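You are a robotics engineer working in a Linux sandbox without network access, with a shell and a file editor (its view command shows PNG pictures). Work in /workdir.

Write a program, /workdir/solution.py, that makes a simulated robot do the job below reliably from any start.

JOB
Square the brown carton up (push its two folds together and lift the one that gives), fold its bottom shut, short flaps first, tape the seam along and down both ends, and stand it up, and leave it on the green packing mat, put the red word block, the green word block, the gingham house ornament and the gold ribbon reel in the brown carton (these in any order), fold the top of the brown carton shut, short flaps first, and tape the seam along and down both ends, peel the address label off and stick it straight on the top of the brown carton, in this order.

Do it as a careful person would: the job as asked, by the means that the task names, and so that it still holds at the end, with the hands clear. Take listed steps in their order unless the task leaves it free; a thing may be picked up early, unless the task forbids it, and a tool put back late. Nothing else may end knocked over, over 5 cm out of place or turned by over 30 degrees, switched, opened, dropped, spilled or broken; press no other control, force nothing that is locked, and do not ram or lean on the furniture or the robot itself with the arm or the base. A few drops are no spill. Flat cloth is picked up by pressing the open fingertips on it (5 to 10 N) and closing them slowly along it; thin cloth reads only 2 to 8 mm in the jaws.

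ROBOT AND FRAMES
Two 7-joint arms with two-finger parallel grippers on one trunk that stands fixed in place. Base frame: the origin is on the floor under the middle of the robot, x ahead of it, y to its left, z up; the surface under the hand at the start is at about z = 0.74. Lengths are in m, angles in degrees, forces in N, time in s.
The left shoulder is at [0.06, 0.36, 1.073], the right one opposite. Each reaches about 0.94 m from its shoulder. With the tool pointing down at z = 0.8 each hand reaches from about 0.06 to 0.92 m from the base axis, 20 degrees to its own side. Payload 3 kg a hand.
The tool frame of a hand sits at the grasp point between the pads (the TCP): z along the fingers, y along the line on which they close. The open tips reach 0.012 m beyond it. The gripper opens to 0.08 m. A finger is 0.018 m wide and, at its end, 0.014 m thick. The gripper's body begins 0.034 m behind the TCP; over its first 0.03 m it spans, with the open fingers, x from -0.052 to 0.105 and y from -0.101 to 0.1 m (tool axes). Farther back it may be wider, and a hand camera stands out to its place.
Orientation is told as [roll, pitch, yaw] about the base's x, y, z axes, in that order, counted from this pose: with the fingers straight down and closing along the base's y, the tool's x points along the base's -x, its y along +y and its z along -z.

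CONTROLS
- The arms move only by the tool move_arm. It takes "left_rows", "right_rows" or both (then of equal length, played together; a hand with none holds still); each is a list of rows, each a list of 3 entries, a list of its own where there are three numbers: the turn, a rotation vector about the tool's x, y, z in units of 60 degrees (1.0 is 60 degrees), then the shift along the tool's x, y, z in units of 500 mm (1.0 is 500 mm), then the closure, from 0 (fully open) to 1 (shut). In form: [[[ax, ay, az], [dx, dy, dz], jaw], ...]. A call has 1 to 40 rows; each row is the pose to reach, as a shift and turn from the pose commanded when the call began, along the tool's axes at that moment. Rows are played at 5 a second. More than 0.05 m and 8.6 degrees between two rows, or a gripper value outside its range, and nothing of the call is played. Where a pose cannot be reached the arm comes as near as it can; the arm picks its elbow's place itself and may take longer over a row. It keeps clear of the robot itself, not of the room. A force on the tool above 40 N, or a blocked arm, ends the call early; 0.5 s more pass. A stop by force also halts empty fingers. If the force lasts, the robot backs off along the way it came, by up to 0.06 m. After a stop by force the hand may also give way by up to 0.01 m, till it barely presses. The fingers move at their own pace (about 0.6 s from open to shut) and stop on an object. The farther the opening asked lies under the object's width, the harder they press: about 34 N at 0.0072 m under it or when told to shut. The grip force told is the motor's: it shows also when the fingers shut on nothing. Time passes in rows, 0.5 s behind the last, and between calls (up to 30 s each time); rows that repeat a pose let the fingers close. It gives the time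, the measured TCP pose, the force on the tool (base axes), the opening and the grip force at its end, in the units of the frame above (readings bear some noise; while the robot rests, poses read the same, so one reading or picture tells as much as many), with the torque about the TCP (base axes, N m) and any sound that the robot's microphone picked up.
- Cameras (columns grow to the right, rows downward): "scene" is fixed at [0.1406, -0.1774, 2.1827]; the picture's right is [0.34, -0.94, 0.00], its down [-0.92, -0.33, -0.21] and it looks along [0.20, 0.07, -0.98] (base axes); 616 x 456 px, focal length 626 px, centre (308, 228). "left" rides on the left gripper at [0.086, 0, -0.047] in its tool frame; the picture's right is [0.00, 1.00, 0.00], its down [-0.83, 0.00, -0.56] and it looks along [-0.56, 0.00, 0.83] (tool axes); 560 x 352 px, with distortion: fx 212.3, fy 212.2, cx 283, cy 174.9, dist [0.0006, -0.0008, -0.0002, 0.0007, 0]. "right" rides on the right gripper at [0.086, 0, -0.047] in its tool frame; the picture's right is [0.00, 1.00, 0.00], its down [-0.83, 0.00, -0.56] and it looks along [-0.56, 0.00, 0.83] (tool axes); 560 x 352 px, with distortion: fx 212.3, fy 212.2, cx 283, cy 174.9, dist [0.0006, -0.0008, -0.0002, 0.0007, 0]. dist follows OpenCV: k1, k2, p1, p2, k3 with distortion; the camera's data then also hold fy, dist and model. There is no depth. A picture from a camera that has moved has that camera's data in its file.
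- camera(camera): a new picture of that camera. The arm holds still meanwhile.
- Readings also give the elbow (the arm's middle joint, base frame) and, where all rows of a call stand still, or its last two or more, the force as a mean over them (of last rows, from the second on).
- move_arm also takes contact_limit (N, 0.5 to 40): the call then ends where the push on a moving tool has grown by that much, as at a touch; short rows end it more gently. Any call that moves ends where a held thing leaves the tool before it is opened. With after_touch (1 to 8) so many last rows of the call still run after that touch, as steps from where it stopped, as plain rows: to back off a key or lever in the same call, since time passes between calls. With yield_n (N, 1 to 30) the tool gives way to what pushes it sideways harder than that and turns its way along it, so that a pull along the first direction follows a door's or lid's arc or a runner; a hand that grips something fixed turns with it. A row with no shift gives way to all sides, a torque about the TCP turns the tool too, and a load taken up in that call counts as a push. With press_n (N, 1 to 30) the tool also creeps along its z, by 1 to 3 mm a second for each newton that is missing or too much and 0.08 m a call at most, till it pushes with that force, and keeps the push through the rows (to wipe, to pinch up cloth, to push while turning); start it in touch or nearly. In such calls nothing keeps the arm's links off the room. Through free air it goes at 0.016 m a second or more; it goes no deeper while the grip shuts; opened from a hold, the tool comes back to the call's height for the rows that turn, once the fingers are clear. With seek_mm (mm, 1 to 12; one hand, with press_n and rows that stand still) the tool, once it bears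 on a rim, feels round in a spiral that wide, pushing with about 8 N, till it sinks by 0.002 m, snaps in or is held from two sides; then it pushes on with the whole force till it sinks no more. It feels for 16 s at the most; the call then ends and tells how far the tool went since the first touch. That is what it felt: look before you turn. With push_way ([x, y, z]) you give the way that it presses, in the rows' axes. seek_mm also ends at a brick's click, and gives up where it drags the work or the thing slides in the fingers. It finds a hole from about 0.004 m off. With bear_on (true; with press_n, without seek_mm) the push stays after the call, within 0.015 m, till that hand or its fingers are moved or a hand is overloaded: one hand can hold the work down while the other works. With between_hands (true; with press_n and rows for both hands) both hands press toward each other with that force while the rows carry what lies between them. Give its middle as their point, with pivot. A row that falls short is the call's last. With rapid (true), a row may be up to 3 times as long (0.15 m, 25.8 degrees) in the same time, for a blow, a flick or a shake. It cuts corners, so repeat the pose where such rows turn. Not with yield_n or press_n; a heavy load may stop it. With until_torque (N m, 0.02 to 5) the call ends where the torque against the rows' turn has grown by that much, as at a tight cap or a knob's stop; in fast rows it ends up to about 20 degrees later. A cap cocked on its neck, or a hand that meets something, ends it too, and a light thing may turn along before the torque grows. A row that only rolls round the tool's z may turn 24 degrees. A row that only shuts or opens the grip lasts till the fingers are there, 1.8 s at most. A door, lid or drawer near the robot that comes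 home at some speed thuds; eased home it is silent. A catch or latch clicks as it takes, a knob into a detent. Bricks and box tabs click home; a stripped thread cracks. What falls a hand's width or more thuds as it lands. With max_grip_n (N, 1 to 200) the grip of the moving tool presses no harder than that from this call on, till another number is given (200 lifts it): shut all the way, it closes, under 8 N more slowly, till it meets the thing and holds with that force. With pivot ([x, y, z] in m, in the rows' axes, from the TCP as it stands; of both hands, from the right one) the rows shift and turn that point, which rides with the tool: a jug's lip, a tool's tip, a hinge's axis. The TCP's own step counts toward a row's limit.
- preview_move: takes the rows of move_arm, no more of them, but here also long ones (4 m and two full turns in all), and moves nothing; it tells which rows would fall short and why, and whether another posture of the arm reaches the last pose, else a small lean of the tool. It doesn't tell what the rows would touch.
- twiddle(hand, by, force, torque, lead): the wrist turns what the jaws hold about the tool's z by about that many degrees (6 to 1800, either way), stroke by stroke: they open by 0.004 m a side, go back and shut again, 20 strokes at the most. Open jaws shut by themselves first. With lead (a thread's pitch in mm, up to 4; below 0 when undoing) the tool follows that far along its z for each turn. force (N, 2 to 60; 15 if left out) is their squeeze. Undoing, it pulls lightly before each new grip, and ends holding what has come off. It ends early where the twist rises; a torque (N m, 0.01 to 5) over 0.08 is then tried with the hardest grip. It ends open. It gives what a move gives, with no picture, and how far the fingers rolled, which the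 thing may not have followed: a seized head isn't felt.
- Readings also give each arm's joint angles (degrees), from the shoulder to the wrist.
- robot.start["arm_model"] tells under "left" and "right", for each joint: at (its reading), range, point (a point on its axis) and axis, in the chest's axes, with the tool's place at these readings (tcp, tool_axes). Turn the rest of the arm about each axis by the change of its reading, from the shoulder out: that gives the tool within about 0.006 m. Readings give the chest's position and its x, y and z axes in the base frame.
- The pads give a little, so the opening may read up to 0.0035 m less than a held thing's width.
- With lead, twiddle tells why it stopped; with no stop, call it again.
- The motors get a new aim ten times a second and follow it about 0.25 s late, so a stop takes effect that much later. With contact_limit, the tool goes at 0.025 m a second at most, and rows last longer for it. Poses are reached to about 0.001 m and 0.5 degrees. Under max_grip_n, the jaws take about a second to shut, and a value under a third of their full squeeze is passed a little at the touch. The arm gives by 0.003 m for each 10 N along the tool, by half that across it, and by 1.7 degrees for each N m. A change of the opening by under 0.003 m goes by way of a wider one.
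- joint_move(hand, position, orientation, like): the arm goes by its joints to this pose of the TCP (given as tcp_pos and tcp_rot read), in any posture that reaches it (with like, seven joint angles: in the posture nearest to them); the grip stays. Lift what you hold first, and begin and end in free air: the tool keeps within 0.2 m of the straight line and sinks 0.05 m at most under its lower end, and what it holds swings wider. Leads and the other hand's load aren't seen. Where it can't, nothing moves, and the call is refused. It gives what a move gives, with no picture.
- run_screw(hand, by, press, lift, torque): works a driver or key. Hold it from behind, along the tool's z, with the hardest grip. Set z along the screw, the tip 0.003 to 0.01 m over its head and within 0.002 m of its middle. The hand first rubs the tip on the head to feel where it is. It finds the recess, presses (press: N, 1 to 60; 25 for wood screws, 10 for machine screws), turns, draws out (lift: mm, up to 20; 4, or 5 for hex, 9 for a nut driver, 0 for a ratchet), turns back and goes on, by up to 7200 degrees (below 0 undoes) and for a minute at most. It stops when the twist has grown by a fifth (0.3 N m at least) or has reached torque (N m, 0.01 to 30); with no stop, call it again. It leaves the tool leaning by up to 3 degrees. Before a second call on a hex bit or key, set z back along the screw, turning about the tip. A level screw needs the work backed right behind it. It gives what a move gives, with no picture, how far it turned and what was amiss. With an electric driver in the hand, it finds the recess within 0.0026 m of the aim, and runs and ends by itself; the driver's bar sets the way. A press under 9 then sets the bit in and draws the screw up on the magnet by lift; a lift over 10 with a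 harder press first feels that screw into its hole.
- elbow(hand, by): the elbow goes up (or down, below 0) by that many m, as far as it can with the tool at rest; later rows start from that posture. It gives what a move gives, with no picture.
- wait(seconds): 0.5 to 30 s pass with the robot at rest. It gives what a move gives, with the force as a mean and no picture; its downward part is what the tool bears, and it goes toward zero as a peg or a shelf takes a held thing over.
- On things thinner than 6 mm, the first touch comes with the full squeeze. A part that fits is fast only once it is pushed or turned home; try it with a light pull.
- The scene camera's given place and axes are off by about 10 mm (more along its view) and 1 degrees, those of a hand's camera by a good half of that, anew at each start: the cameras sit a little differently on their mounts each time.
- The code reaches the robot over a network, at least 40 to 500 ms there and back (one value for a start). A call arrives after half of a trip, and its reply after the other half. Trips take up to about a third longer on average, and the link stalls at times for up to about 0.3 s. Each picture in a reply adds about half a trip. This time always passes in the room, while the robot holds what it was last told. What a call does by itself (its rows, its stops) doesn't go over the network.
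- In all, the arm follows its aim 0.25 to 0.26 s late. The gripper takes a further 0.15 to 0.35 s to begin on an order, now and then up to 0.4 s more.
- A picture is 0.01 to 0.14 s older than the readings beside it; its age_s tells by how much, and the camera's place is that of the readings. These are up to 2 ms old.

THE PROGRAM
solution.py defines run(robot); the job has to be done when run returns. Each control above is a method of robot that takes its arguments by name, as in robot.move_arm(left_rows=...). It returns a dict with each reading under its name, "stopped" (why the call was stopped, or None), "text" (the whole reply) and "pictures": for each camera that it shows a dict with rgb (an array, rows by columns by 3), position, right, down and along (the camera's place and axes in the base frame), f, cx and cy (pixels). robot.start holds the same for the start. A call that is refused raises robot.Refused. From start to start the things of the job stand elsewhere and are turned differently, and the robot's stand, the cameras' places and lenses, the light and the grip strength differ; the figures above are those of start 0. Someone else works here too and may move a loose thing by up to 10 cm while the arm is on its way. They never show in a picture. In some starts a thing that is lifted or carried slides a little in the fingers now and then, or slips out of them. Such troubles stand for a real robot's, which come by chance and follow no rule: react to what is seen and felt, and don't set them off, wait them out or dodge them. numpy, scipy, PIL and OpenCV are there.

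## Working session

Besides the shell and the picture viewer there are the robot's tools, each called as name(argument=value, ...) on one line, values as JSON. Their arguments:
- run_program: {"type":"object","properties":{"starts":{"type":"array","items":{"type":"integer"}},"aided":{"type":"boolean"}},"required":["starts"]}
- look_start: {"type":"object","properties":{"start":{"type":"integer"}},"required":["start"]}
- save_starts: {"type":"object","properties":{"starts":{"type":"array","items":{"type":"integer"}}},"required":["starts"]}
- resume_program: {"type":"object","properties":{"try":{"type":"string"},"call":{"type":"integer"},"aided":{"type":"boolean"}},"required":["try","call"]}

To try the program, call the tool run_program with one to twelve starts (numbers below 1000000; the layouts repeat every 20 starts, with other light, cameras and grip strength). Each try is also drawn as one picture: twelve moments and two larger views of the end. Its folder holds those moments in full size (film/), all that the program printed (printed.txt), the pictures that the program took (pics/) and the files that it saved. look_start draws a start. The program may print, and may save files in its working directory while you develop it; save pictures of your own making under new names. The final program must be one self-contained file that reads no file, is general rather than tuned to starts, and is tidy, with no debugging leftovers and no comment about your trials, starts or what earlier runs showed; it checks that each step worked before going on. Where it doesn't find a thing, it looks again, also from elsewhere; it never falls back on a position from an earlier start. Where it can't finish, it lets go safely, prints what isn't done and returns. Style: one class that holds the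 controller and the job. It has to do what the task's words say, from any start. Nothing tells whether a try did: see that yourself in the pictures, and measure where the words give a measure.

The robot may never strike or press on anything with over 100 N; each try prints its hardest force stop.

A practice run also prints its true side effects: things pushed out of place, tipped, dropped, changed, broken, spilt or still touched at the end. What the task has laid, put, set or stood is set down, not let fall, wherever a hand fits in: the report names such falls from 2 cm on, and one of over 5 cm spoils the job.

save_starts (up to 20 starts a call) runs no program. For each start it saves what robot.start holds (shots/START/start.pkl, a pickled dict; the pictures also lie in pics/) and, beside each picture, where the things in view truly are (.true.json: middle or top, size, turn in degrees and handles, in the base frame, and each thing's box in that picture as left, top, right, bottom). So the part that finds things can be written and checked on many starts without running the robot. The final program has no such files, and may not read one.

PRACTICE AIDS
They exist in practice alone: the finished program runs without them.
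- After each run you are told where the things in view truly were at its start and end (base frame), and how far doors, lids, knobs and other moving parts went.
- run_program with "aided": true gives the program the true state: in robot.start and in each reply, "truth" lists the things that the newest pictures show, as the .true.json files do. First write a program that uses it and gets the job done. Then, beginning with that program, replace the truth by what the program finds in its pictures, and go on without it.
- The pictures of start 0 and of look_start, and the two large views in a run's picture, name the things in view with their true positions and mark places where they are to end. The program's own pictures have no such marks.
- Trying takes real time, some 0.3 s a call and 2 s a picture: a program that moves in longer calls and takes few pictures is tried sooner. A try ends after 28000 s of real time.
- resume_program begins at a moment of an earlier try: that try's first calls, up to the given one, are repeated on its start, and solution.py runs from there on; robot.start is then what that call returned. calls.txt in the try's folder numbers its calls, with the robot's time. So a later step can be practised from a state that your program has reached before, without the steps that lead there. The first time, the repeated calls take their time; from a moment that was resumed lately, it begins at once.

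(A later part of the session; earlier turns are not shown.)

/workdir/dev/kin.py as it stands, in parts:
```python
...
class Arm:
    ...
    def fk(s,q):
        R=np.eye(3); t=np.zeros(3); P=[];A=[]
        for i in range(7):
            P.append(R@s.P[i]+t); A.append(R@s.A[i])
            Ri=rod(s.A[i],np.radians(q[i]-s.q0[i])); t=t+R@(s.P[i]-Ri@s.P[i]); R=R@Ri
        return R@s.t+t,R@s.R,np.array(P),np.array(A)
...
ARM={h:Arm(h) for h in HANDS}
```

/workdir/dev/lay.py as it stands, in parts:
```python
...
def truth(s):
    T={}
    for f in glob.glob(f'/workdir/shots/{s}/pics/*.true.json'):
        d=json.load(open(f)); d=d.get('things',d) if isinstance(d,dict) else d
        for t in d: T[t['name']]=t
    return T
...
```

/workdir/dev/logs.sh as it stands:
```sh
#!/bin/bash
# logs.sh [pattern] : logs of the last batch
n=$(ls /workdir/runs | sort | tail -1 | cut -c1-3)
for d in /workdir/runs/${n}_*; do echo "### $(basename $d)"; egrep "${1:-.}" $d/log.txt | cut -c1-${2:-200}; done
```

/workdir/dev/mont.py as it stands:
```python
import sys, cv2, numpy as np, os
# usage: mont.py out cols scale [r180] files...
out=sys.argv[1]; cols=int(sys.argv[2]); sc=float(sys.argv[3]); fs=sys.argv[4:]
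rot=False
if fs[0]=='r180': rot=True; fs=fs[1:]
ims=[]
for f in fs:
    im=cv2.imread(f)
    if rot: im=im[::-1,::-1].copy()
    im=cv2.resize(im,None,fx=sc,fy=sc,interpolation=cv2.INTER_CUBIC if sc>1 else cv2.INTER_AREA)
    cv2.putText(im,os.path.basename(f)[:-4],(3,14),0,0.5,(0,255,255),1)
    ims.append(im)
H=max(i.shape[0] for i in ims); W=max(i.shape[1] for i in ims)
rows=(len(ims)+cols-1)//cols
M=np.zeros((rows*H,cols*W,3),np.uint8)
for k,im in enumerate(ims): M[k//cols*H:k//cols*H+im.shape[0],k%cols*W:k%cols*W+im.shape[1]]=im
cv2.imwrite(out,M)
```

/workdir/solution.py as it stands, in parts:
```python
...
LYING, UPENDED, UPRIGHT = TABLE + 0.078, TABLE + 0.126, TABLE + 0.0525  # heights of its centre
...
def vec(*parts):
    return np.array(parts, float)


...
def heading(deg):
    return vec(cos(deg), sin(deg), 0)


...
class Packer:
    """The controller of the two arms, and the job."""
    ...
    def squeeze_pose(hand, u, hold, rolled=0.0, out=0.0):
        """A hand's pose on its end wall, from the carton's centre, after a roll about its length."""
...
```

run_program(starts=[213,202,204,206], aided=true)

```text
start 213: the program ran to its end; ended at 1514 s after 733 calls; force stops 0; side effects: none; picture: runs/079_start213/film.png
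truly, at the start (base frame, m): brown carton middle [0.461, -0.11, 0.742], turned -90.0 degrees; green packing mat top [0.466, -0.185, 0.74], turned -90.0 degrees; red word block middle [0.327, 0.068, 0.758], turned 151.0 degrees; brown carton inside top [0.416, -0.11, 0.818], turned -90.0 degrees; green word block middle [0.519, 0.214, 0.758], turned 91.0 degrees; gingham house ornament middle [0.494, 0.1, 0.751], turned 121.0 degrees; gold ribbon reel middle [0.325, 0.19, 0.754], turned -35.0 degrees; address label middle [0.584, 0.115, 0.815], turned -90.0 degrees; label feeder middle [0.622, 0.115, 0.777], turned -90.0 degrees; brown carton back wall middle [0.461, -0.26, 0.751], turned to 178.0 degrees (shut 90.0, open 0.0); brown carton back top flap middle [0.55, -0.26, 0.751], turned to 0.0 degrees (shut 90.0, open 0.0); brown carton back bottom flap middle [0.372, -0.26, 0.751], turned to 0.0 degrees (shut 90.0, open 0.0); brown carton front top flap middle [0.55, -0.11, 0.742], turned to 0.0 degrees (shut 90.0, open 0.0); brown carton left wall middle [0.461, -0.075, 0.748], turned to 2.0 degrees (shut 90.0, open 0.0); brown carton left top flap middle [0.546, -0.075, 0.748], turned to 0.0 degrees (shut 90.0, open 0.0); brown carton front bottom flap middle [0.372, -0.11, 0.742], turned to 0.0 degrees (shut 90.0, open 0.0)
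truly, at the end (base frame, m): brown carton middle [0.575, -0.153, 0.792], turned -92.0 degrees; address label middle [0.465, -0.164, 0.845], turned 179.0 degrees; red tape gun middle [0.486, -0.489, 0.769], turned 7.0 degrees; label feeder middle [0.622, 0.115, 0.777], turned -90.0 degrees; brown carton left top flap middle [0.5, -0.078, 0.837], turned to 93.1 degrees (shut 90.0, open 0.0); brown carton left wall middle [0.501, -0.04, 0.793], turned to 89.6 degrees (shut 90.0, open 0.0); brown carton right top flap middle [0.496, -0.225, 0.839], turned to 90.7 degrees (shut 90.0, open 0.0); brown carton right wall middle [0.495, -0.263, 0.793], turned to 89.6 degrees (shut 90.0, open 0.0); red t-shirt middle [0.427, -0.862, 0.762], its own corners (two of the hem, then the upper outer ends) [[0.483, -0.817, 0.756], [0.48, -0.849, 0.741], [0.423, -0.834, 0.741], [0.48, -0.966, 0.741]], the middle of its top edge [0.392, -0.878, 0.744], 23% lying open
truly, parts that move: brown carton back wall turns from 90 (shut) to 0 (open) degrees: 178 at the start, 45 to 178 on the way, 90.4 at the end; brown carton back top flap turns from 90 (shut) to 0 (open) degrees: 0 at the start, -84.5 to 90.5 on the way, 90.1 at the end; brown carton back bottom flap turns from 90 (shut) to 0 (open) degrees: 0 at the start, -86.2 to 90.4 on the way, 89.9 at the end; brown carton front top flap turns from 90 (shut) to 0 (open) degrees: 0 at the start, -83.8 to 90.5 on the way, 90.3 at the end; brown carton left wall turns from 90 (shut) to 0 (open) degrees: 2 at the start, 2 to 135 on the way, 89.6 at the end; brown carton left top flap turns from 90 (shut) to 0 (open) degrees: 0 at the start, -86 to 157.6 on the way, 93.1 at the end; brown carton front bottom flap turns from 90 (shut)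 to 0 (open) degrees: 0 at the start, -84.5 to 90.5 on the way, 89.9 at the end; brown carton left bottom flap turns from 90 (shut) to 0 (open) degrees: 0 at the start, 0 to 153.3 on the way, 89.7 at the end
Trying again, because the label was not on the carton.
The job is done.

start 202: the program ran to its end; ended at 1510 s after 695 calls; force stops 0; side effects: none; picture: runs/079_start202/film.png
truly, at the start (base frame, m): brown carton middle [0.488, -0.127, 0.742], turned -106.0 degrees; green packing mat top [0.516, -0.135, 0.74], turned -90.0 degrees; red word block middle [0.375, 0.141, 0.758], turned 21.0 degrees; brown carton inside top [0.445, -0.115, 0.818], turned -106.0 degrees; green word block middle [0.399, 0.253, 0.758], turned -101.0 degrees; gingham house ornament middle [0.518, 0.153, 0.751], turned 92.0 degrees; gold ribbon reel middle [0.527, 0.248, 0.754], turned 137.0 degrees; address label middle [0.654, 0.126, 0.815], turned -86.0 degrees; brown carton front top flap middle [0.573, -0.151, 0.742], turned to 0.0 degrees (shut 90.0, open 0.0); brown carton left top flap middle [0.579, -0.116, 0.748], turned to 0.0 degrees (shut 90.0, open 0.0); brown carton back top flap middle [0.533, -0.295, 0.751], turned to 0.0 degrees (shut 90.0, open 0.0); brown carton left wall middle [0.497, -0.093, 0.748], turned to 2.0 degrees (shut 90.0, open 0.0); brown carton back wall middle [0.448, -0.271, 0.751], turned to 178.0 degrees (shut 90.0, open 0.0); brown carton left bottom flap middle [0.415, -0.07, 0.748], turned to 0.0 degrees (shut 90.0, open 0.0); brown carton front bottom flap middle [0.402, -0.103, 0.742], turned to 0.0 degrees (shut 90.0, open 0.0); carton leaflet middle [0.892, -0.149, 0.873], turned -86.0 degrees
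truly, at the end (base frame, m): brown carton middle [0.593, -0.156, 0.793], turned -91.0 degrees; address label middle [0.482, -0.158, 0.845], turned 179.0 degrees; red tape gun middle [0.598, -0.455, 0.769], turned -2.0 degrees; brown carton right top flap middle [0.513, -0.23, 0.838], turned to 92.4 degrees (shut 90.0, open 0.0); brown carton right wall middle [0.513, -0.268, 0.792], turned to 88.9 degrees (shut 90.0, open 0.0); brown carton back top flap middle [0.477, -0.156, 0.843], turned to 90.2 degrees (shut 90.0, open 0.0); label feeder middle [0.692, 0.129, 0.777], turned -86.0 degrees; brown carton front top flap middle [0.555, -0.156, 0.843], turned to 90.3 degrees (shut 90.0, open 0.0); brown carton left wall middle [0.518, -0.044, 0.792], turned to 88.9 degrees (shut 90.0, open 0.0); brown carton left top flap middle [0.518, -0.082, 0.839], turned to 90.6 degrees (shut 90.0, open 0.0); brown carton back wall middle [0.439, -0.155, 0.792], turned to 91.1 degrees (shut 90.0, open 0.0); red t-shirt middle [0.476, -0.813, 0.762], its own corners (two of the hem, then the upper outer ends) [[0.532, -0.767, 0.756], [0.529, -0.799, 0.741], [0.473, -0.784, 0.741], [0.53, -0.916, 0.741]], the middle of its top edge [0.442, -0.829, 0.744], 23% lying open
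truly, parts that move: brown carton front top flap turns from 90 (shut) to 0 (open) degrees: 0 at the start, -85.3 to 90.4 on the way, 90.3 at the end; brown carton left top flap turns from 90 (shut) to 0 (open) degrees: 0 at the start, -87 to 152.7 on the way, 90.6 at the end; brown carton back top flap turns from 90 (shut) to 0 (open) degrees: 0 at the start, -84.6 to 90.4 on the way, 90.2 at the end; brown carton left wall turns from 90 (shut) to 0 (open) degrees: 2 at the start, 2 to 135 on the way, 88.9 at the end; brown carton back wall turns from 90 (shut) to 0 (open) degrees: 178 at the start, 45 to 178 on the way, 91.1 at the end; brown carton left bottom flap turns from 90 (shut) to 0 (open) degrees: 0 at the start, 0 to 155 on the way, 89.7 at the end; brown carton front bottom flap turns from 90 (shut) to 0 (open) degrees: 0 at the start, -85.5 to 90.4 on the way, 89.9 at the end; brown carton back bottom flap turns from 90 (shut) to 0 (open) degrees: 0 at the start, -84.9 to 90.4 on the way, 89.9 at the end
Trying again, because something is in the way of the hand.
The job is done.

start 204: the program ran to its end; ended at 701 s after 350 calls; force stops 0; side effects: none; picture: runs/079_start204/film.png
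truly, at the start (base frame, m): brown carton middle [0.479, -0.127, 0.742], turned -86.0 degrees; green packing mat top [0.566, -0.185, 0.74], turned -90.0 degrees; red word block middle [0.457, 0.063, 0.758], turned -95.0 degrees; brown carton inside top [0.435, -0.13, 0.818], turned -86.0 degrees; green word block middle [0.449, 0.203, 0.758], turned 51.0 degrees; gingham house ornament middle [0.604, 0.044, 0.751], turned 140.0 degrees; gold ribbon reel middle [0.572, 0.172, 0.754], turned 41.0 degrees; address label middle [0.663, 0.166, 0.815], turned -90.0 degrees; label feeder middle [0.701, 0.166, 0.777], turned -90.0 degrees; brown carton back top flap middle [0.578, -0.271, 0.751], turned to 0.0 degrees (shut 90.0, open 0.0); brown carton back wall middle [0.489, -0.277, 0.751], turned to 178.0 degrees (shut 90.0, open 0.0); brown carton front top flap middle [0.568, -0.122, 0.742], turned to 0.0 degrees (shut 90.0, open 0.0); brown carton left top flap middle [0.562, -0.087, 0.748], turned to 0.0 degrees (shut 90.0, open 0.0); brown carton left wall middle [0.477, -0.092, 0.748], turned to 2.0 degrees (shut 90.0, open 0.0); brown carton back bottom flap middle [0.4, -0.282, 0.751], turned to 0.0 degrees (shut 90.0, open 0.0); brown carton front bottom flap middle [0.391, -0.133, 0.742], turned to 0.0 degrees (shut 90.0, open 0.0)
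truly, at the end (base frame, m): brown carton middle [0.522, -0.11, 0.866], turned -146.0 degrees; red word block middle [0.457, 0.063, 0.758], turned -95.0 degrees; brown carton inside top [0.565, -0.173, 0.911], turned -146.0 degrees; green word block middle [0.449, 0.203, 0.758], turned 51.0 degrees; gingham house ornament middle [0.604, 0.044, 0.751], turned 140.0 degrees; gold ribbon reel middle [0.572, 0.172, 0.754], turned 41.0 degrees; address label middle [0.663, 0.166, 0.815], turned -90.0 degrees; brown carton left bottom flap middle [0.625, -0.133, 0.912], turned to 92.1 degrees (shut 90.0, open 0.0); brown carton right bottom flap middle [0.503, -0.216, 0.912], turned to 91.6 degrees (shut 90.0, open 0.0); brown carton left wall middle [0.657, -0.112, 0.866], turned to 89.0 degrees (shut 90.0, open 0.0); brown carton front bottom flap middle [0.543, -0.141, 0.917], turned to 90.4 degrees (shut 90.0, open 0.0); brown carton right wall middle [0.471, -0.237, 0.866], turned to 89.0 degrees (shut 90.0, open 0.0); brown carton back bottom flap middle [0.584, -0.207, 0.917], turned to 90.4 degrees (shut 90.0, open 0.0); brown carton back wall middle [0.606, -0.239, 0.866], turned to 91.0 degrees (shut 90.0, open 0.0); brown carton right top flap middle [0.471, -0.236, 0.782], turned to 0.0 degrees (shut 90.0, open 0.0); brown carton front top flap middle [0.522, -0.11, 0.778], turned to 0.8 degrees (shut 90.0, open 0.0)
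truly, parts that move: brown carton back top flap turns from 90 (shut) to 0 (open) degrees: 0 at the start, -0.7 to 1.8 on the way, 0.7 at the end; brown carton back wall turns from 90 (shut) to 0 (open) degrees: 178 at the start, 45 to 178 on the way, 91 at the end; brown carton front top flap turns from 90 (shut) to 0 (open) degrees: 0 at the start, -0.1 to 1.8 on the way, 0.8 at the end; brown carton left top flap turns from 90 (shut) to 0 (open) degrees: 0 at the start, 0 to 0 on the way, 0 at the end; brown carton left wall turns from 90 (shut) to 0 (open) degrees: 2 at the start, 2 to 135 on the way, 89 at the end; brown carton back bottom flap turns from 90 (shut) to 0 (open) degrees: 0 at the start, -85.4 to 90.4 on the way, 90.4 at the end; brown carton front bottom flap turns from 90 (shut) to 0 (open) degrees: 0 at the start, -84.7 to 90.4 on the way, 90.4 at the end; brown carton left bottom flap turns from 90 (shut) to 0 (open) degrees: 0 at the start, 0 to 155.9 on the way, 92.1 at the end
Trying again, because a pose is out of reach.
Trying again, because a pose is out of reach.
Trying again, because a pose is out of reach.
Trying again, because a pose is out of reach.
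Stopped, because a pose is out of reach. Not done: stand it up, open its top, put the red word block in, put the green word block in, put the gingham house ornament in, put the gold ribbon reel in, fold its top shut, tape its top, leave it on the mat, stick the label on, press the label down.

start 206: the program ran to its end; ended at 1030 s after 530 calls; force stops 0; side effects: order reel was dropped, not set down; gold ribbon reel was let fall 9 cm into its place; picture: runs/079_start206/film.png
truly, at the start (base frame, m): brown carton middle [0.499, -0.117, 0.742], turned -58.0 degrees; green packing mat top [0.466, -0.185, 0.74], turned -90.0 degrees; red word block middle [0.386, 0.069, 0.758], turned -143.0 degrees; brown carton inside top [0.461, -0.141, 0.818], turned -58.0 degrees; green word block middle [0.341, 0.173, 0.758], turned 46.0 degrees; gingham house ornament middle [0.503, 0.115, 0.751], turned -48.0 degrees; gold ribbon reel middle [0.514, 0.214, 0.754], turned -178.0 degrees; address label middle [0.633, 0.108, 0.815], turned -59.0 degrees; brown carton back bottom flap middle [0.504, -0.291, 0.751], turned to 0.0 degrees (shut 90.0, open 0.0); brown carton back wall middle [0.579, -0.243, 0.751], turned to 178.0 degrees (shut 90.0, open 0.0); brown carton front bottom flap middle [0.424, -0.164, 0.742], turned to 0.0 degrees (shut 90.0, open 0.0); brown carton back top flap middle [0.654, -0.196, 0.751], turned to 0.0 degrees (shut 90.0, open 0.0); brown carton left bottom flap middle [0.408, -0.132, 0.748], turned to 0.0 degrees (shut 90.0, open 0.0); brown carton left wall middle [0.48, -0.087, 0.748], turned to 2.0 degrees (shut 90.0, open 0.0); label feeder middle [0.666, 0.127, 0.777], turned -59.0 degrees; brown carton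 front top flap middle [0.574, -0.069, 0.742], turned to 0.0 degrees (shut 90.0, open 0.0)
truly, at the end (base frame, m): brown carton middle [0.576, -0.206, 0.792], turned -87.0 degrees; green packing mat top [0.466, -0.185, 0.74], turned -90.0 degrees; red word block middle [0.496, -0.244, 0.765], turned -177.0 degrees; brown carton inside top [0.499, -0.21, 0.748], turned -87.0 degrees; green word block middle [0.5, -0.185, 0.764], turned 14.0 degrees; gingham house ornament middle [0.504, -0.216, 0.793], turned -86.0 degrees; gold ribbon reel middle [0.512, 0.13, 0.754], turned 14.0 degrees; address label middle [0.633, 0.108, 0.815], turned -59.0 degrees; brown carton left top flap middle [0.491, -0.072, 0.865], turned to -47.7 degrees (shut 90.0, open 0.0); brown carton front top flap middle [0.604, -0.205, 0.869], turned to -47.1 degrees (shut 90.0, open 0.0); brown carton left wall middle [0.493, -0.101, 0.792], turned to 88.3 degrees (shut 90.0, open 0.0); brown carton back top flap middle [0.395, -0.22, 0.869], turned to -46.3 degrees (shut 90.0, open 0.0); brown carton left bottom flap middle [0.496, -0.139, 0.746], turned to 89.9 degrees (shut 90.0, open 0.0); label feeder middle [0.666, 0.127, 0.777], turned -59.0 degrees; brown carton back wall middle [0.422, -0.218, 0.792], turned to 91.7 degrees (shut 90.0, open 0.0); brown carton front bottom flap middle [0.538, -0.208, 0.742], turned to 90.3 degrees (shut 90.0, open 0.0)
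truly, parts that move: brown carton back bottom flap turns from 90 (shut) to 0 (open) degrees: 0 at the start, -85.9 to 90.4 on the way, 90 at the end; brown carton back wall turns from 90 (shut) to 0 (open) degrees: 178 at the start, 45 to 178 on the way, 91.7 at the end; brown carton front bottom flap turns from 90 (shut) to 0 (open) degrees: 0 at the start, -84.3 to 90.4 on the way, 90.3 at the end; brown carton back top flap turns from 90 (shut) to 0 (open) degrees: 0 at the start, -83.3 to 1.6 on the way, -46.3 at the end; brown carton left bottom flap turns from 90 (shut) to 0 (open) degrees: 0 at the start, 0 to 156.3 on the way, 89.9 at the end; brown carton left wall turns from 90 (shut) to 0 (open) degrees: 2 at the start, 2 to 135 on the way, 88.3 at the end; brown carton front top flap turns from 90 (shut) to 0 (open) degrees: 0 at the start, -84.7 to 1.8 on the way, -47.1 at the end; brown carton left top flap turns from 90 (shut) to 0 (open) degrees: 0 at the start, -85.8 to 1.2 on the way, -47.7 at the end
Trying again, because a move was stopped: stopped (left hand): the held thing left the tool; the commanded pose is now the measured one.
Trying again, because a thing has slipped out of the hand.
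Trying again, because the gold ribbon reel is not seen.
Trying again, because the gold ribbon reel is not seen.
Stopped, because the gold ribbon reel is not seen. Not done: put the gold ribbon reel in, fold its top shut, tape its top, leave it on the mat, stick the label on, press the label down.
```

```bash
cd /workdir; dev/logs.sh "TROUBLE|EXC|END|REFUSED|taped|label |offset|in hand| set | ! " 200
```

```text
### 079_start202
#274  ! heard: snap
#290   taped True
#379   set [30.,-7.,18.] -175.000 9
#400   set [-21.,4.,17.] -162.000 6
#421   set [2.,3.,46.] -85.000 1
#442   set [-0.,2.,70.] 22.000 1
#593  ! heard: snap
#609   taped True
#625 == label t=1367
#632 TROUBLE something is in the way of the hand [('label', 1412)] [12,30,8,120,-99,17,-154] [-19,-24,0,142,0,62,-19] bbf=90 btf=90 fbf=90 ftf=90 lbf=89 ltf=91 lw=88
#659   offset [-2.6,0.,1.8] [0.,0.5,0.]
#659   in hand 1.19 (array([ 3.,  2., 42.]), 59)
#669 == press_label t=1473
#673   label 1.16 (array([-0.03466667, -0.00066667,  0.0525    ]), '-0.8') (array([-0.03388677,  0.00155556,  0.0525    ]), 179.0, 0, [0.845, 0.845])
#695 END t=1510
### 079_start204
#272  ! heard: snap
#288   taped True
#291  ! left hand out of reach, approached as far as the arm can: row 2 (row 2: the arm is stretched; short by 0.006 m and 0.0 degrees)
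#291 TROUBLE a pose is out of reach [('carry', 882), ('hover', 406), ('move', 318)] [30,62,10,25,0,97,-110] [8,-29,6,152,6,51,-24] bbf=90 bw=91 fbf=90 lbf=92 lw=89 rbf=91 rw=89
#292  ! left hand out of reach, approached as far as the arm can: row 2 (row 2: the arm is stretched; short by 0.009 m and 0.0 degrees)
#305  ! left hand out of reach, approached as far as the arm can: row 2 (row 2: the arm is stretched; short by 0.012 m and 0.0 degrees)
#305 TROUBLE a pose is out of reach [('carry', 882), ('hover', 406), ('move', 318)] [29,60,12,29,0,96,-111] [8,-29,6,152,6,51,-23] bbf=90 bw=91 fbf=90 lbf=92 lw=89 rbf=91 rw=89
#306  ! left hand out of reach, approached as far as the arm can: row 2 (row 2: the arm is stretched; short by 0.008 m and 0.0 degrees)
#319  ! left hand out of reach, approached as far as the arm can: row 2 (row 2: the arm is stretched; short by 0.008 m and 0.0 degrees)
#319 TROUBLE a pose is out of reach [('carry', 882), ('hover', 406), ('move', 318)] [29,58,11,31,0,95,-111] [8,-29,6,152,6,51,-23] bbf=90 bw=91 fbf=90 lbf=92 lw=89 rbf=91 rw=89
#320  ! left hand out of reach, approached as far as the arm can: row 2 (row 2: the arm is stretched; short by 0.008 m and 0.0 degrees)
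#333  ! left hand out of reach, approached as far as the arm can: row 2 (row 2: the arm is stretched; short by 0.01 m and 0.0 degrees)
#333 TROUBLE a pose is out of reach [('carry', 882), ('hover', 406), ('move', 318)] [30,59,10,30,1,95,-111] [8,-29,6,152,6,51,-23] bbf=90 bw=91 fbf=90 lbf=92 lw=89 rbf=91 rw=89
#334  ! left hand out of reach, approached as far as the arm can: row 2 (row 2: the arm is stretched; short by 0.009 m and 0.0 degrees)
#347  ! left hand out of reach, approached as far as the arm can: row 2 (row 2: the arm is stretched; short by 0.007 m and 0.0 degrees)
#347 TROUBLE a pose is out of reach [('carry', 882), ('hover', 406), ('move', 318)] [30,61,10,26,1,97,-111] [8,-29,6,152,6,51,-24] bbf=90 bw=91 fbf=90 lbf=92 lw=89 rbf=91 rw=89
#348  ! left hand out of reach, approached as far as the arm can: row 1 (row 1: the arm is stretched; short by 0.005 m and 0.0 degrees)
#350 END t=700
### 079_start206
#283  ! heard: snap
#299   taped True
#388   set [30.,-5.,18.] -178.000 9
#409   set [-20.,5.,17.] 14.000 7
#430   set [3.,4.,46.] -86.000 1
#446  ! heard: thud|stopped (left hand): the held thing left the tool; the commanded pose is now the measured one
#446   set [-342.,33.,7.] 14.000 180
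#446 TROUBLE a move was stopped: stopped (left hand): the held thing left the tool; the commanded pose is now the measured one [('set_down', 1259), ('swing', 382), ('joint_move', 1634)] [36,24,10,99,-
#455   set [-342.,33.,7.] 14.000 180
#479 TROUBLE the gold ribbon reel is not seen [('pack', 1294)] [31,33,10,82,7,79,37] [-25,-20,-1,139,0,61,-25] btf=-46 bw=91 fbf=90 ftf=-47 lbf=89 ltf=-47 lw=88 rtf=-47
#503 TROUBLE the gold ribbon reel is not seen [('pack', 1294)] [31,33,10,83,7,78,37] [-25,-20,-1,139,0,61,-25] bbf=90 btf=-46 bw=91 fbf=90 ftf=-47 lbf=89 ltf=-47 lw=88
#527 TROUBLE the gold ribbon reel is not seen [('pack', 1294)] [31,33,10,82,8,79,37] [-25,-20,-1,139,0,62,-25] bbf=90 btf=-46 bw=91 fbf=90 ftf=-47 lbf=89 ltf=-47 lw=88
#530 END t=1029
### 079_start213
#293  ! heard: snap
#309   taped True
#398   set [30.,-5.,18.] -175.000 9
#419   set [-21.,5.,17.] -164.000 6
#440   set [4.,4.,46.] 96.000 1
#461   set [-0.,5.,70.] -131.000 1
#612  ! heard: snap
#628   taped True
#644 == label t=1347
#656   REFUSED left [42,-13,-14,148,-58,23,-191] [0.465,-0.159,1.017] [53, 35, -12, 105, 86, 37, -27] [-24,-20,-1,139,0,62,-25]
#661   offset [0.9,0.,-1.3] [0.,0.,0.]
#661   in hand 1.25 (array([ 1.,  3., 46.]), 60)
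#671 == press_label t=1414
#679   label 0.24 None (array([0.02466667, 0.17      , 0.2335    ]), 164.0, 60, [0.98, 1.072])
#685   offset [-0.7,0.,-2.8] [0.,-3.1,0.]
#685   in hand 1.22 (array([ 4.,  3., 46.]), 59)
#695 TROUBLE the label was not on the carton [] [56,4,-12,134,61,27,-8] [28,-13,-26,151,47,50,-121] btf=90 bw=90 ftf=90 lbf=89 ltf=93 lw=89 rtf=90 rw=89
#710   label 1.13 (array([-0.03266667, -0.012     ,  0.0525    ]), '0.8') (array([-0.03233333, -0.01133333,  0.0535    ]), 179.0, 0, [0.845, 0.847])
#732 END t=1513
```

```bash
cd /workdir; sed -n '/== pack gold/,$p' runs/079_start206/log.txt | head -32 | cut -c1-210; sed -n 438,460p runs/079_start206/calls.txt | tr '\n' ';'; echo; egrep "carton|roller|==" runs/079_start204/log.txt | sed -n '/== fold_shut/,$p' | head -16 | cut -c1-220; sed -n '/== label/,/offset/p' runs/079_start202/log.txt | cut -c1-200; ls runs/079_start206/p4[5-7]*png; python3 - <<'E'
import json,re
def path(run,name,a,b):
    print(run,name)
    for l in open('runs/%s/truth.jsonl'%run):
        d=json.loads(l)
        if a<=d['n']<=b:
            T={t['name']:t for t in d['truth']}
            t=T.get(name)
            if t: print('  ',d['n'],d['t'],t['centre'],t['tilt'],t.get('foot_top_z'))
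path('079_start206','gold ribbon reel',441,447)
path('079_start213','address label',661,671)
path('079_start213','address label',685,695)
path('079_start202','address label',659,669)
path('079_start202','address label',629,634)
E
```

```text
#434 == pack gold ribbon reel t=893
#437   reel True 1.94 [0.514,0.213] 0 err [-0.,-1.,0.]
#440   reel True 2.11 [0.514,0.213] 0 err [0.,-1.,0.]
#443   hold 0.053 [-1.,-1.,12.] 0
#445   hold 0.053 [-1.,-0.,12.] 0
#446  ! heard: thud|stopped (left hand): the held thing left the tool; the commanded pose is now the measured one
#446   set [-342.,33.,7.] 14.000 180
#446 TROUBLE a move was stopped: stopped (left hand): the held thing left the tool; the commanded pose is now the measured one [('set_down', 1259), ('swing', 382), ('joint_move', 1634)] [36,24,10,99,-14,58,-90]
#455   set [-342.,33.,7.] 14.000 180
#466   carton 1.02 1.02 [0.499,-0.213] -86 moved [-1.,0.] [-47, -46, -49, -49] err [0.1,-1.1] 0.6 [-46, -47, -47, -47] w91
#469   reel False 0.79 [0.512,0.13] 0 err [-0.,0.,0.]
#471   reel False 0.72 [0.511,0.13] 0 err [-1.,0.,0.]
#473   reel False 0.89 [0.512,0.129] 0 err [-0.,-1.,0.]
#475   reel False 0.82 [0.511,0.129] 0 err [-1.,-1.,0.]
#477   reel False 0.98 [0.512,0.129] 0 err [0.,-1.,0.]
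#479   reel False 0.17 [0.484,-0.135] 0 err [-28.,-265.,0.]
#479 TROUBLE the gold ribbon reel is not seen [('pack', 1294)] [31,33,10,82,7,79,37] [-25,-20,-1,139,0,61,-25] btf=-46 bw=91 fbf=90 ftf=-47 lbf=89 ltf=-47 lw=88 rtf=-47
#490   carton 1.01 1.01 [0.5,-0.213] -86 moved [0.,0.] [-47, -46, -49, -49] err [0.5,-1.1] 0.6 [-46, -47, -47, -47] w91
#493   reel False 0.78 [0.512,0.129] 0 err [-0.,-1.,0.]
#495   reel False 0.71 [0.511,0.13] 0 err [-1.,0.,0.]
#497   reel False 0.90 [0.512,0.129] 0 err [-0.,-1.,0.]
#499   reel False 0.82 [0.511,0.129] 0 err [-1.,-1.,0.]
#501   reel False 1.00 [0.512,0.13] 0 err [0.,0.,0.]
#503   reel False 0.16 [0.484,-0.135] 0 err [-28.,-265.,0.]
#503 TROUBLE the gold ribbon reel is not seen [('pack', 1294)] [31,33,10,83,7,78,37] [-25,-20,-1,139,0,61,-25] bbf=90 btf=-46 bw=91 fbf=90 ftf=-47 lbf=89 ltf=-47 lw=88
#514   carton 1.03 1.03 [0.499,-0.213] -86 moved [-0.,0.] [-47, -46, -49, -49] err [0.3,-1.1] 0.6 [-46, -47, -47, -47] w91
#517   reel False 0.81 [0.512,0.129] 0 err [-0.,-1.,0.]
#519   reel False 0.71 [0.511,0.13] 0 err [-1.,0.,0.]
#521   reel False 0.89 [0.512,0.129] 0 err [0.,-1.,0.]
#523   reel False 0.81 [0.511,0.129] 0 err [-1.,-1.,0.]
#525   reel False 1.00 [0.512,0.13] 0 err [0.,0.,0.]
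#527   reel False 0.17 [0.478,-0.135] 0 err [-34.,-265.,0.]
438 903.0 s joint_move;439 904.4 s move_arm;440 904.5 s camera;441 906.0 s move_arm;442 908.2 s move_arm;443 909.9 s move_arm;444 910.9 s move_arm;445 913.3 s move_arm;446 915.5 s joint_move;447 916.9 s move_arm;448 918.3 s move_arm;449 919.7 s move_arm;450 921.9 s joint_move;451 924.4 s move_arm;452 926.9 s move_arm;453 928.7 s move_arm;454 930.1 s move_arm;455 932.6 s move_arm;456 934.0 s move_arm;457 935.4 s move_arm;458 936.6 s move_arm;459 938.9 s joint_move;460 939.0 s camera;
#120 == fold_shut t=243
#132   carton 0.84 0.84 [0.494,-0.152] -83 moved [1.,-3.] [-47, -47, 0, 0] err [1.5,-2.5] -0.4 [-46, -47, 0, 0] w93
#144   carton 1.01 1.01 [0.494,-0.154] -82 moved [0.,-1.] [-47, -47, 91, 88] err [0.6,-0.7] 0.2 [-46, -47, 92, 91] w90
#160   carton 1.06 1.06 [0.556,-0.166] -144 moved [1.,-1.] [-47, -47, 91, 88] err [0.7,-1.3] 0.3 [-46, -47, 92, 91] w90
#172   carton 0.72 0.72 [0.562,-0.168] -144 moved [7.,-3.] [44, 52, 91, 88] err [2.,-0.2] 0.4 [46, 50, 92, 91] w92
#172 == tape t=360
#206   roller 0 1 1 0 0 2 3 4r 5 5r 5 6r 5 off116.7 tw0 sag-0 sl1 [-125.,1.,-9.]
#220   roller 0 0 0 0 0 0 0 0 0 0 1 5r 7 off8.5 tw0 sag-0 sl1 [-107.,-2.,11.]
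#235   roller 7 7 7 8r 3r 6 7 6 7 7r 7r 5 5 7 10r off5.5 tw-0 sag-0 sl1 [-8.,-1.,9.]
#254   roller 8 7 8r 11 11r 8 9r 8 8r 5 8 8r 4 7 6r 6 7 off8.4 tw0 sag-0 sl1 [103.,-1.,14.]
#271   roller 0 0 0 0 1 4r 4 6 5r 6 7r 5 6 off122.9 tw-0 sag0 sl1 [127.,-1.,-51.]
#288   carton 0.57 0.57 [0.565,-0.175] -145 moved [2.,-7.] [90, 90, 91, 88] err [0.7,-1.] 0.2 [90, 90, 92, 91] w91
#288 == stand_up t=589
#302   carton 0.60 0.60 [0.565,-0.175] -146 moved [-0.,0.] [90, 90, 91, 88] err [0.6,-0.5] -0.7 [90, 90, 92, 91] w91
#316   carton 0.60 0.60 [0.564,-0.175] -146 moved [-0.,0.] [90, 90, 91, 88] err [0.4,-0.5] -0.5 [90, 90, 92, 91] w91
#330   carton 0.61 0.61 [0.564,-0.175] -146 moved [0.,0.] [90, 90, 91, 88] err [0.4,-0.5] -0.5 [90, 90, 92, 91] w91
#625 == label t=1367
#628   feeder True 1.44 [0.654,0.125] 3 err [-0.,-1.,-0.]
#630   feeder True 1.53 [0.655,0.128] 4 err [1.,2.,1.]
#632 TROUBLE something is in the way of the hand [('label', 1412)] [12,30,8,120,-99,17,-154] [-19,-24,0,142,0,62,-19] bbf=90 btf=90 fbf=90 ftf=90 lbf=89 ltf=91 lw=88
#643   carton 0.58 0.58 [0.516,-0.16] -90 moved [0.,-1.] [90, 90, 90, 91] err [-0.7,-0.1] 0.3 [90, 90, 91, 92] w91
#646   feeder True 1.44 [0.654,0.126] 3 err [-0.,-0.,-0.]
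#648   feeder True 1.51 [0.655,0.128] 4 err [1.,2.,1.]
#659   offset [-2.6,0.,1.8] [0.,0.5,0.]
runs/079_start206/p460_left.png
runs/079_start206/p462_right.png
runs/079_start206/p464_left.png
runs/079_start206/p466_right.png
runs/079_start206/p469_left.png
runs/079_start206/p471_left.png
runs/079_start206/p473_left.png
runs/079_start206/p475_left.png
runs/079_start206/p477_left.png
runs/079_start206/p479_left.png
079_start206 gold ribbon reel
   441 906.0 [0.514, 0.214, 0.754] 0 [0.74, 0.768]
   442 908.2 [0.514, 0.214, 0.754] 0 [0.74, 0.768]
   443 909.9 [0.513, 0.213, 0.754] 0 [0.74, 0.768]
   444 910.9 [0.513, 0.214, 0.77] 0 [0.756, 0.784]
   445 913.3 [0.514, 0.212, 0.966] 0 [0.952, 0.98]
   446 915.5 [0.512, 0.13, 0.754] 180 [0.74, 0.768]
   447 916.9 [0.512, 0.13, 0.754] 180 [0.74, 0.768]
079_start213 address label
   661 None [0.466, -0.183, 0.909] 60 [0.87, 0.948]
   662 1389.7 [0.465, -0.184, 0.909] 60 [0.87, 0.948]
   663 1391.9 [0.463, -0.186, 0.881] 54 [0.844, 0.918]
   664 1396.8 [0.463, -0.171, 0.857] 1 [0.844, 0.87]
   665 1399.8 [0.463, -0.171, 0.857] 1 [0.844, 0.87]
   666 1402.9 [0.463, -0.171, 0.857] 1 [0.844, 0.87]
   667 1404.2 [0.463, -0.171, 0.858] 1 [0.844, 0.871]
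   668 1405.9 [0.463, -0.168, 0.855] 2 [0.844, 0.866]
   669 1411.2 [0.463, -0.125, 0.856] 14 [0.845, 0.867]
   670 1412.6 [0.463, -0.125, 0.855] 14 [0.845, 0.866]
   671 1414.8 [0.46, -0.029, 0.915] 60 [0.875, 0.956]
079_start213 address label
   685 None [0.462, -0.183, 0.907] 59 [0.867, 0.947]
   686 1436.5 [0.462, -0.184, 0.907] 60 [0.867, 0.947]
   687 1438.8 [0.466, -0.184, 0.882] 56 [0.845, 0.919]
   688 1443.7 [0.465, -0.172, 0.858] 1 [0.845, 0.871]
   689 1446.7 [0.465, -0.171, 0.858] 3 [0.845, 0.871]
   690 1449.8 [0.465, -0.171, 0.858] 2 [0.845, 0.871]
   691 1451.2 [0.465, -0.171, 0.858] 1 [0.845, 0.871]
   692 1452.9 [0.464, -0.168, 0.855] 0 [0.845, 0.865]
   693 1458.1 [0.465, -0.164, 0.846] 0 [0.845, 0.847]
   694 1459.6 [0.465, -0.164, 0.846] 0 [0.845, 0.847]
   695 1462.0 [0.465, -0.164, 0.846] 0 [0.845, 0.847]
079_start202 address label
   659 None [0.479, -0.178, 0.911] 59 [0.873, 0.95]
   660 1447.2 [0.479, -0.178, 0.911] 59 [0.873, 0.95]
   661 1449.5 [0.482, -0.181, 0.881] 55 [0.844, 0.919]
   662 1454.5 [0.482, -0.168, 0.858] 1 [0.844, 0.871]
   663 1457.8 [0.482, -0.168, 0.858] 1 [0.844, 0.872]
   664 1460.9 [0.482, -0.168, 0.858] 3 [0.845, 0.872]
   665 1462.5 [0.482, -0.168, 0.858] 3 [0.844, 0.872]
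   666 1464.2 [0.482, -0.163, 0.856] 0 [0.845, 0.867]
   667 1469.6 [0.482, -0.158, 0.845] 0 [0.845, 0.845]
   668 1471.1 [0.482, -0.158, 0.845] 0 [0.845, 0.845]
   669 1473.5 [0.482, -0.158, 0.845] 0 [0.845, 0.845]
079_start202 address label
   629 1379.5 [0.654, 0.126, 0.815] 0 [0.814, 0.816]
   630 None [0.654, 0.126, 0.815] 0 [0.814, 0.816]
   631 1382.5 [0.654, 0.126, 0.815] 0 [0.814, 0.816]
   632 1385.6 [0.654, 0.126, 0.815] 0 [0.815, 0.816]
   633 1387.1 [0.654, 0.126, 0.815] 0 [0.814, 0.816]
   634 1388.7 [0.654, 0.126, 0.815] 0 [0.814, 0.816]
```

```bash
cd /workdir && grep -h -o "out of reach, .*" runs/0[4-7]*/log.txt | sed 's/[0-9.]\+/N/g' | sort | uniq -c | sort -rn | head -12 | cut -c1-260; sed -n 714,722p runs/079_start213/calls.txt | tr '\n' ';'; python3 dev/mont.py view/a.png 2 1.3 runs/079_start206/p437_left.png runs/079_start206/p469_left.png
```

```text
     22 out of reach, approached as far as the arm can: row N (row N: the arm would meet the other arm; short by N m and N degrees)
     13 out of reach, approached as far as the arm can: row N (row N: the arm is stretched; short by N m and N degrees)
      4 out of reach, approached as far as the arm can: row N (row N: joint N at its end (N is at the shoulder); short by N m and N degrees)
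      1 out of reach, approached as far as the arm can: row N (row N: the arm would meet the robot's body; short by N m and N degrees)
714 1492.1 s move_arm;715 1493.0 s move_arm;716 1493.8 s move_arm;717 1495.3 s move_arm;718 1496.1 s move_arm;719 1497.0 s move_arm;720 1498.4 s move_arm;721 1499.2 s move_arm;722 1500.2 s move_arm;
```

View /workdir/view/a.png

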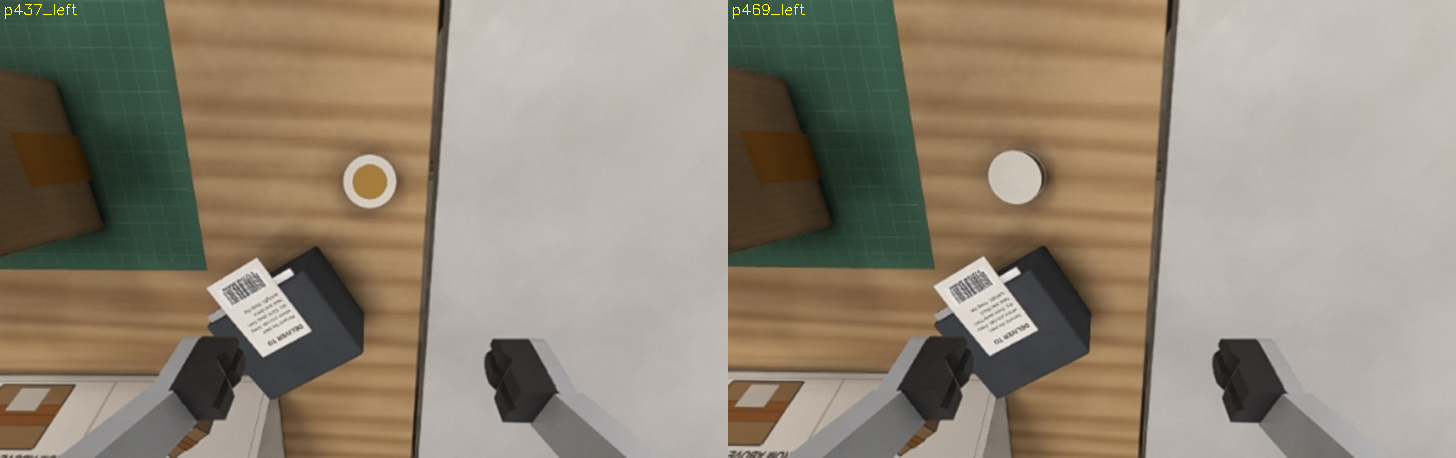

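```bash
cd /workdir && python3 - <<'E'
import sys; sys.path.insert(0,'.'); sys.path.insert(0,'dev')
from solution import *
import kin
A=kin.ARM['left']; S=vec(.06,.36,1.073); print(A.lo,A.hi)
for q in ([30,62,10,25,0,97,-110],[29,58,11,31,0,95,-111],[30,62,10,10,0,97,-110],[30,62,10,0,0,97,-110],[30,62,10,40,0,97,-110]):
    t,R,P,_=A.fk(np.array(q,float)); print(t.round(3),np.linalg.norm(t-0.21*R[:,2]-S).round(4),np.linalg.norm(P[5]-S).round(4),P[1].round(3))
for c in ((0.565,-0.175),(0.55,-0.14)):
  for up,out in ((0.185-0.04,0.025),(0.11,0.025),(0.06,0.025),(0,0.016)):
    p,R,j=Packer.squeeze_pose('left',heading(-145),(0,0.033,0,(10,6)),0,out); p=p+vec(*c,UPENDED+up); print(c,up,np.linalg.norm(p-0.21*R[:,2]-S).round(4))
E
```

```text
[-164.  -99. -164.    6. -164.  -33. -209.] [164.  99. 164. 174. 164. 179. 119.]
[ 0.691 -0.083  1.043] 0.8041 0.7192 [0.06  0.36  1.073]
[ 0.688 -0.082  1.054] 0.8034 0.7188 [0.06  0.36  1.073]
[ 0.711 -0.074  1.163] 0.7987 0.7116 [0.06  0.36  1.073]
[ 0.711 -0.059  1.243] 0.7877 0.6999 [0.06  0.36  1.073]
[ 0.645 -0.072  0.931] 0.7963 0.7145 [0.06  0.36  1.073]
(0.565, -0.175) 0.145 0.8064
(0.565, -0.175) 0.11 0.799
(0.565, -0.175) 0.06 0.7909
(0.565, -0.175) 0 0.7821
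(0.55, -0.14) 0.145 0.7759
(0.55, -0.14) 0.11 0.7682
(0.55, -0.14) 0.06 0.7598
(0.55, -0.14) 0 0.7505
```

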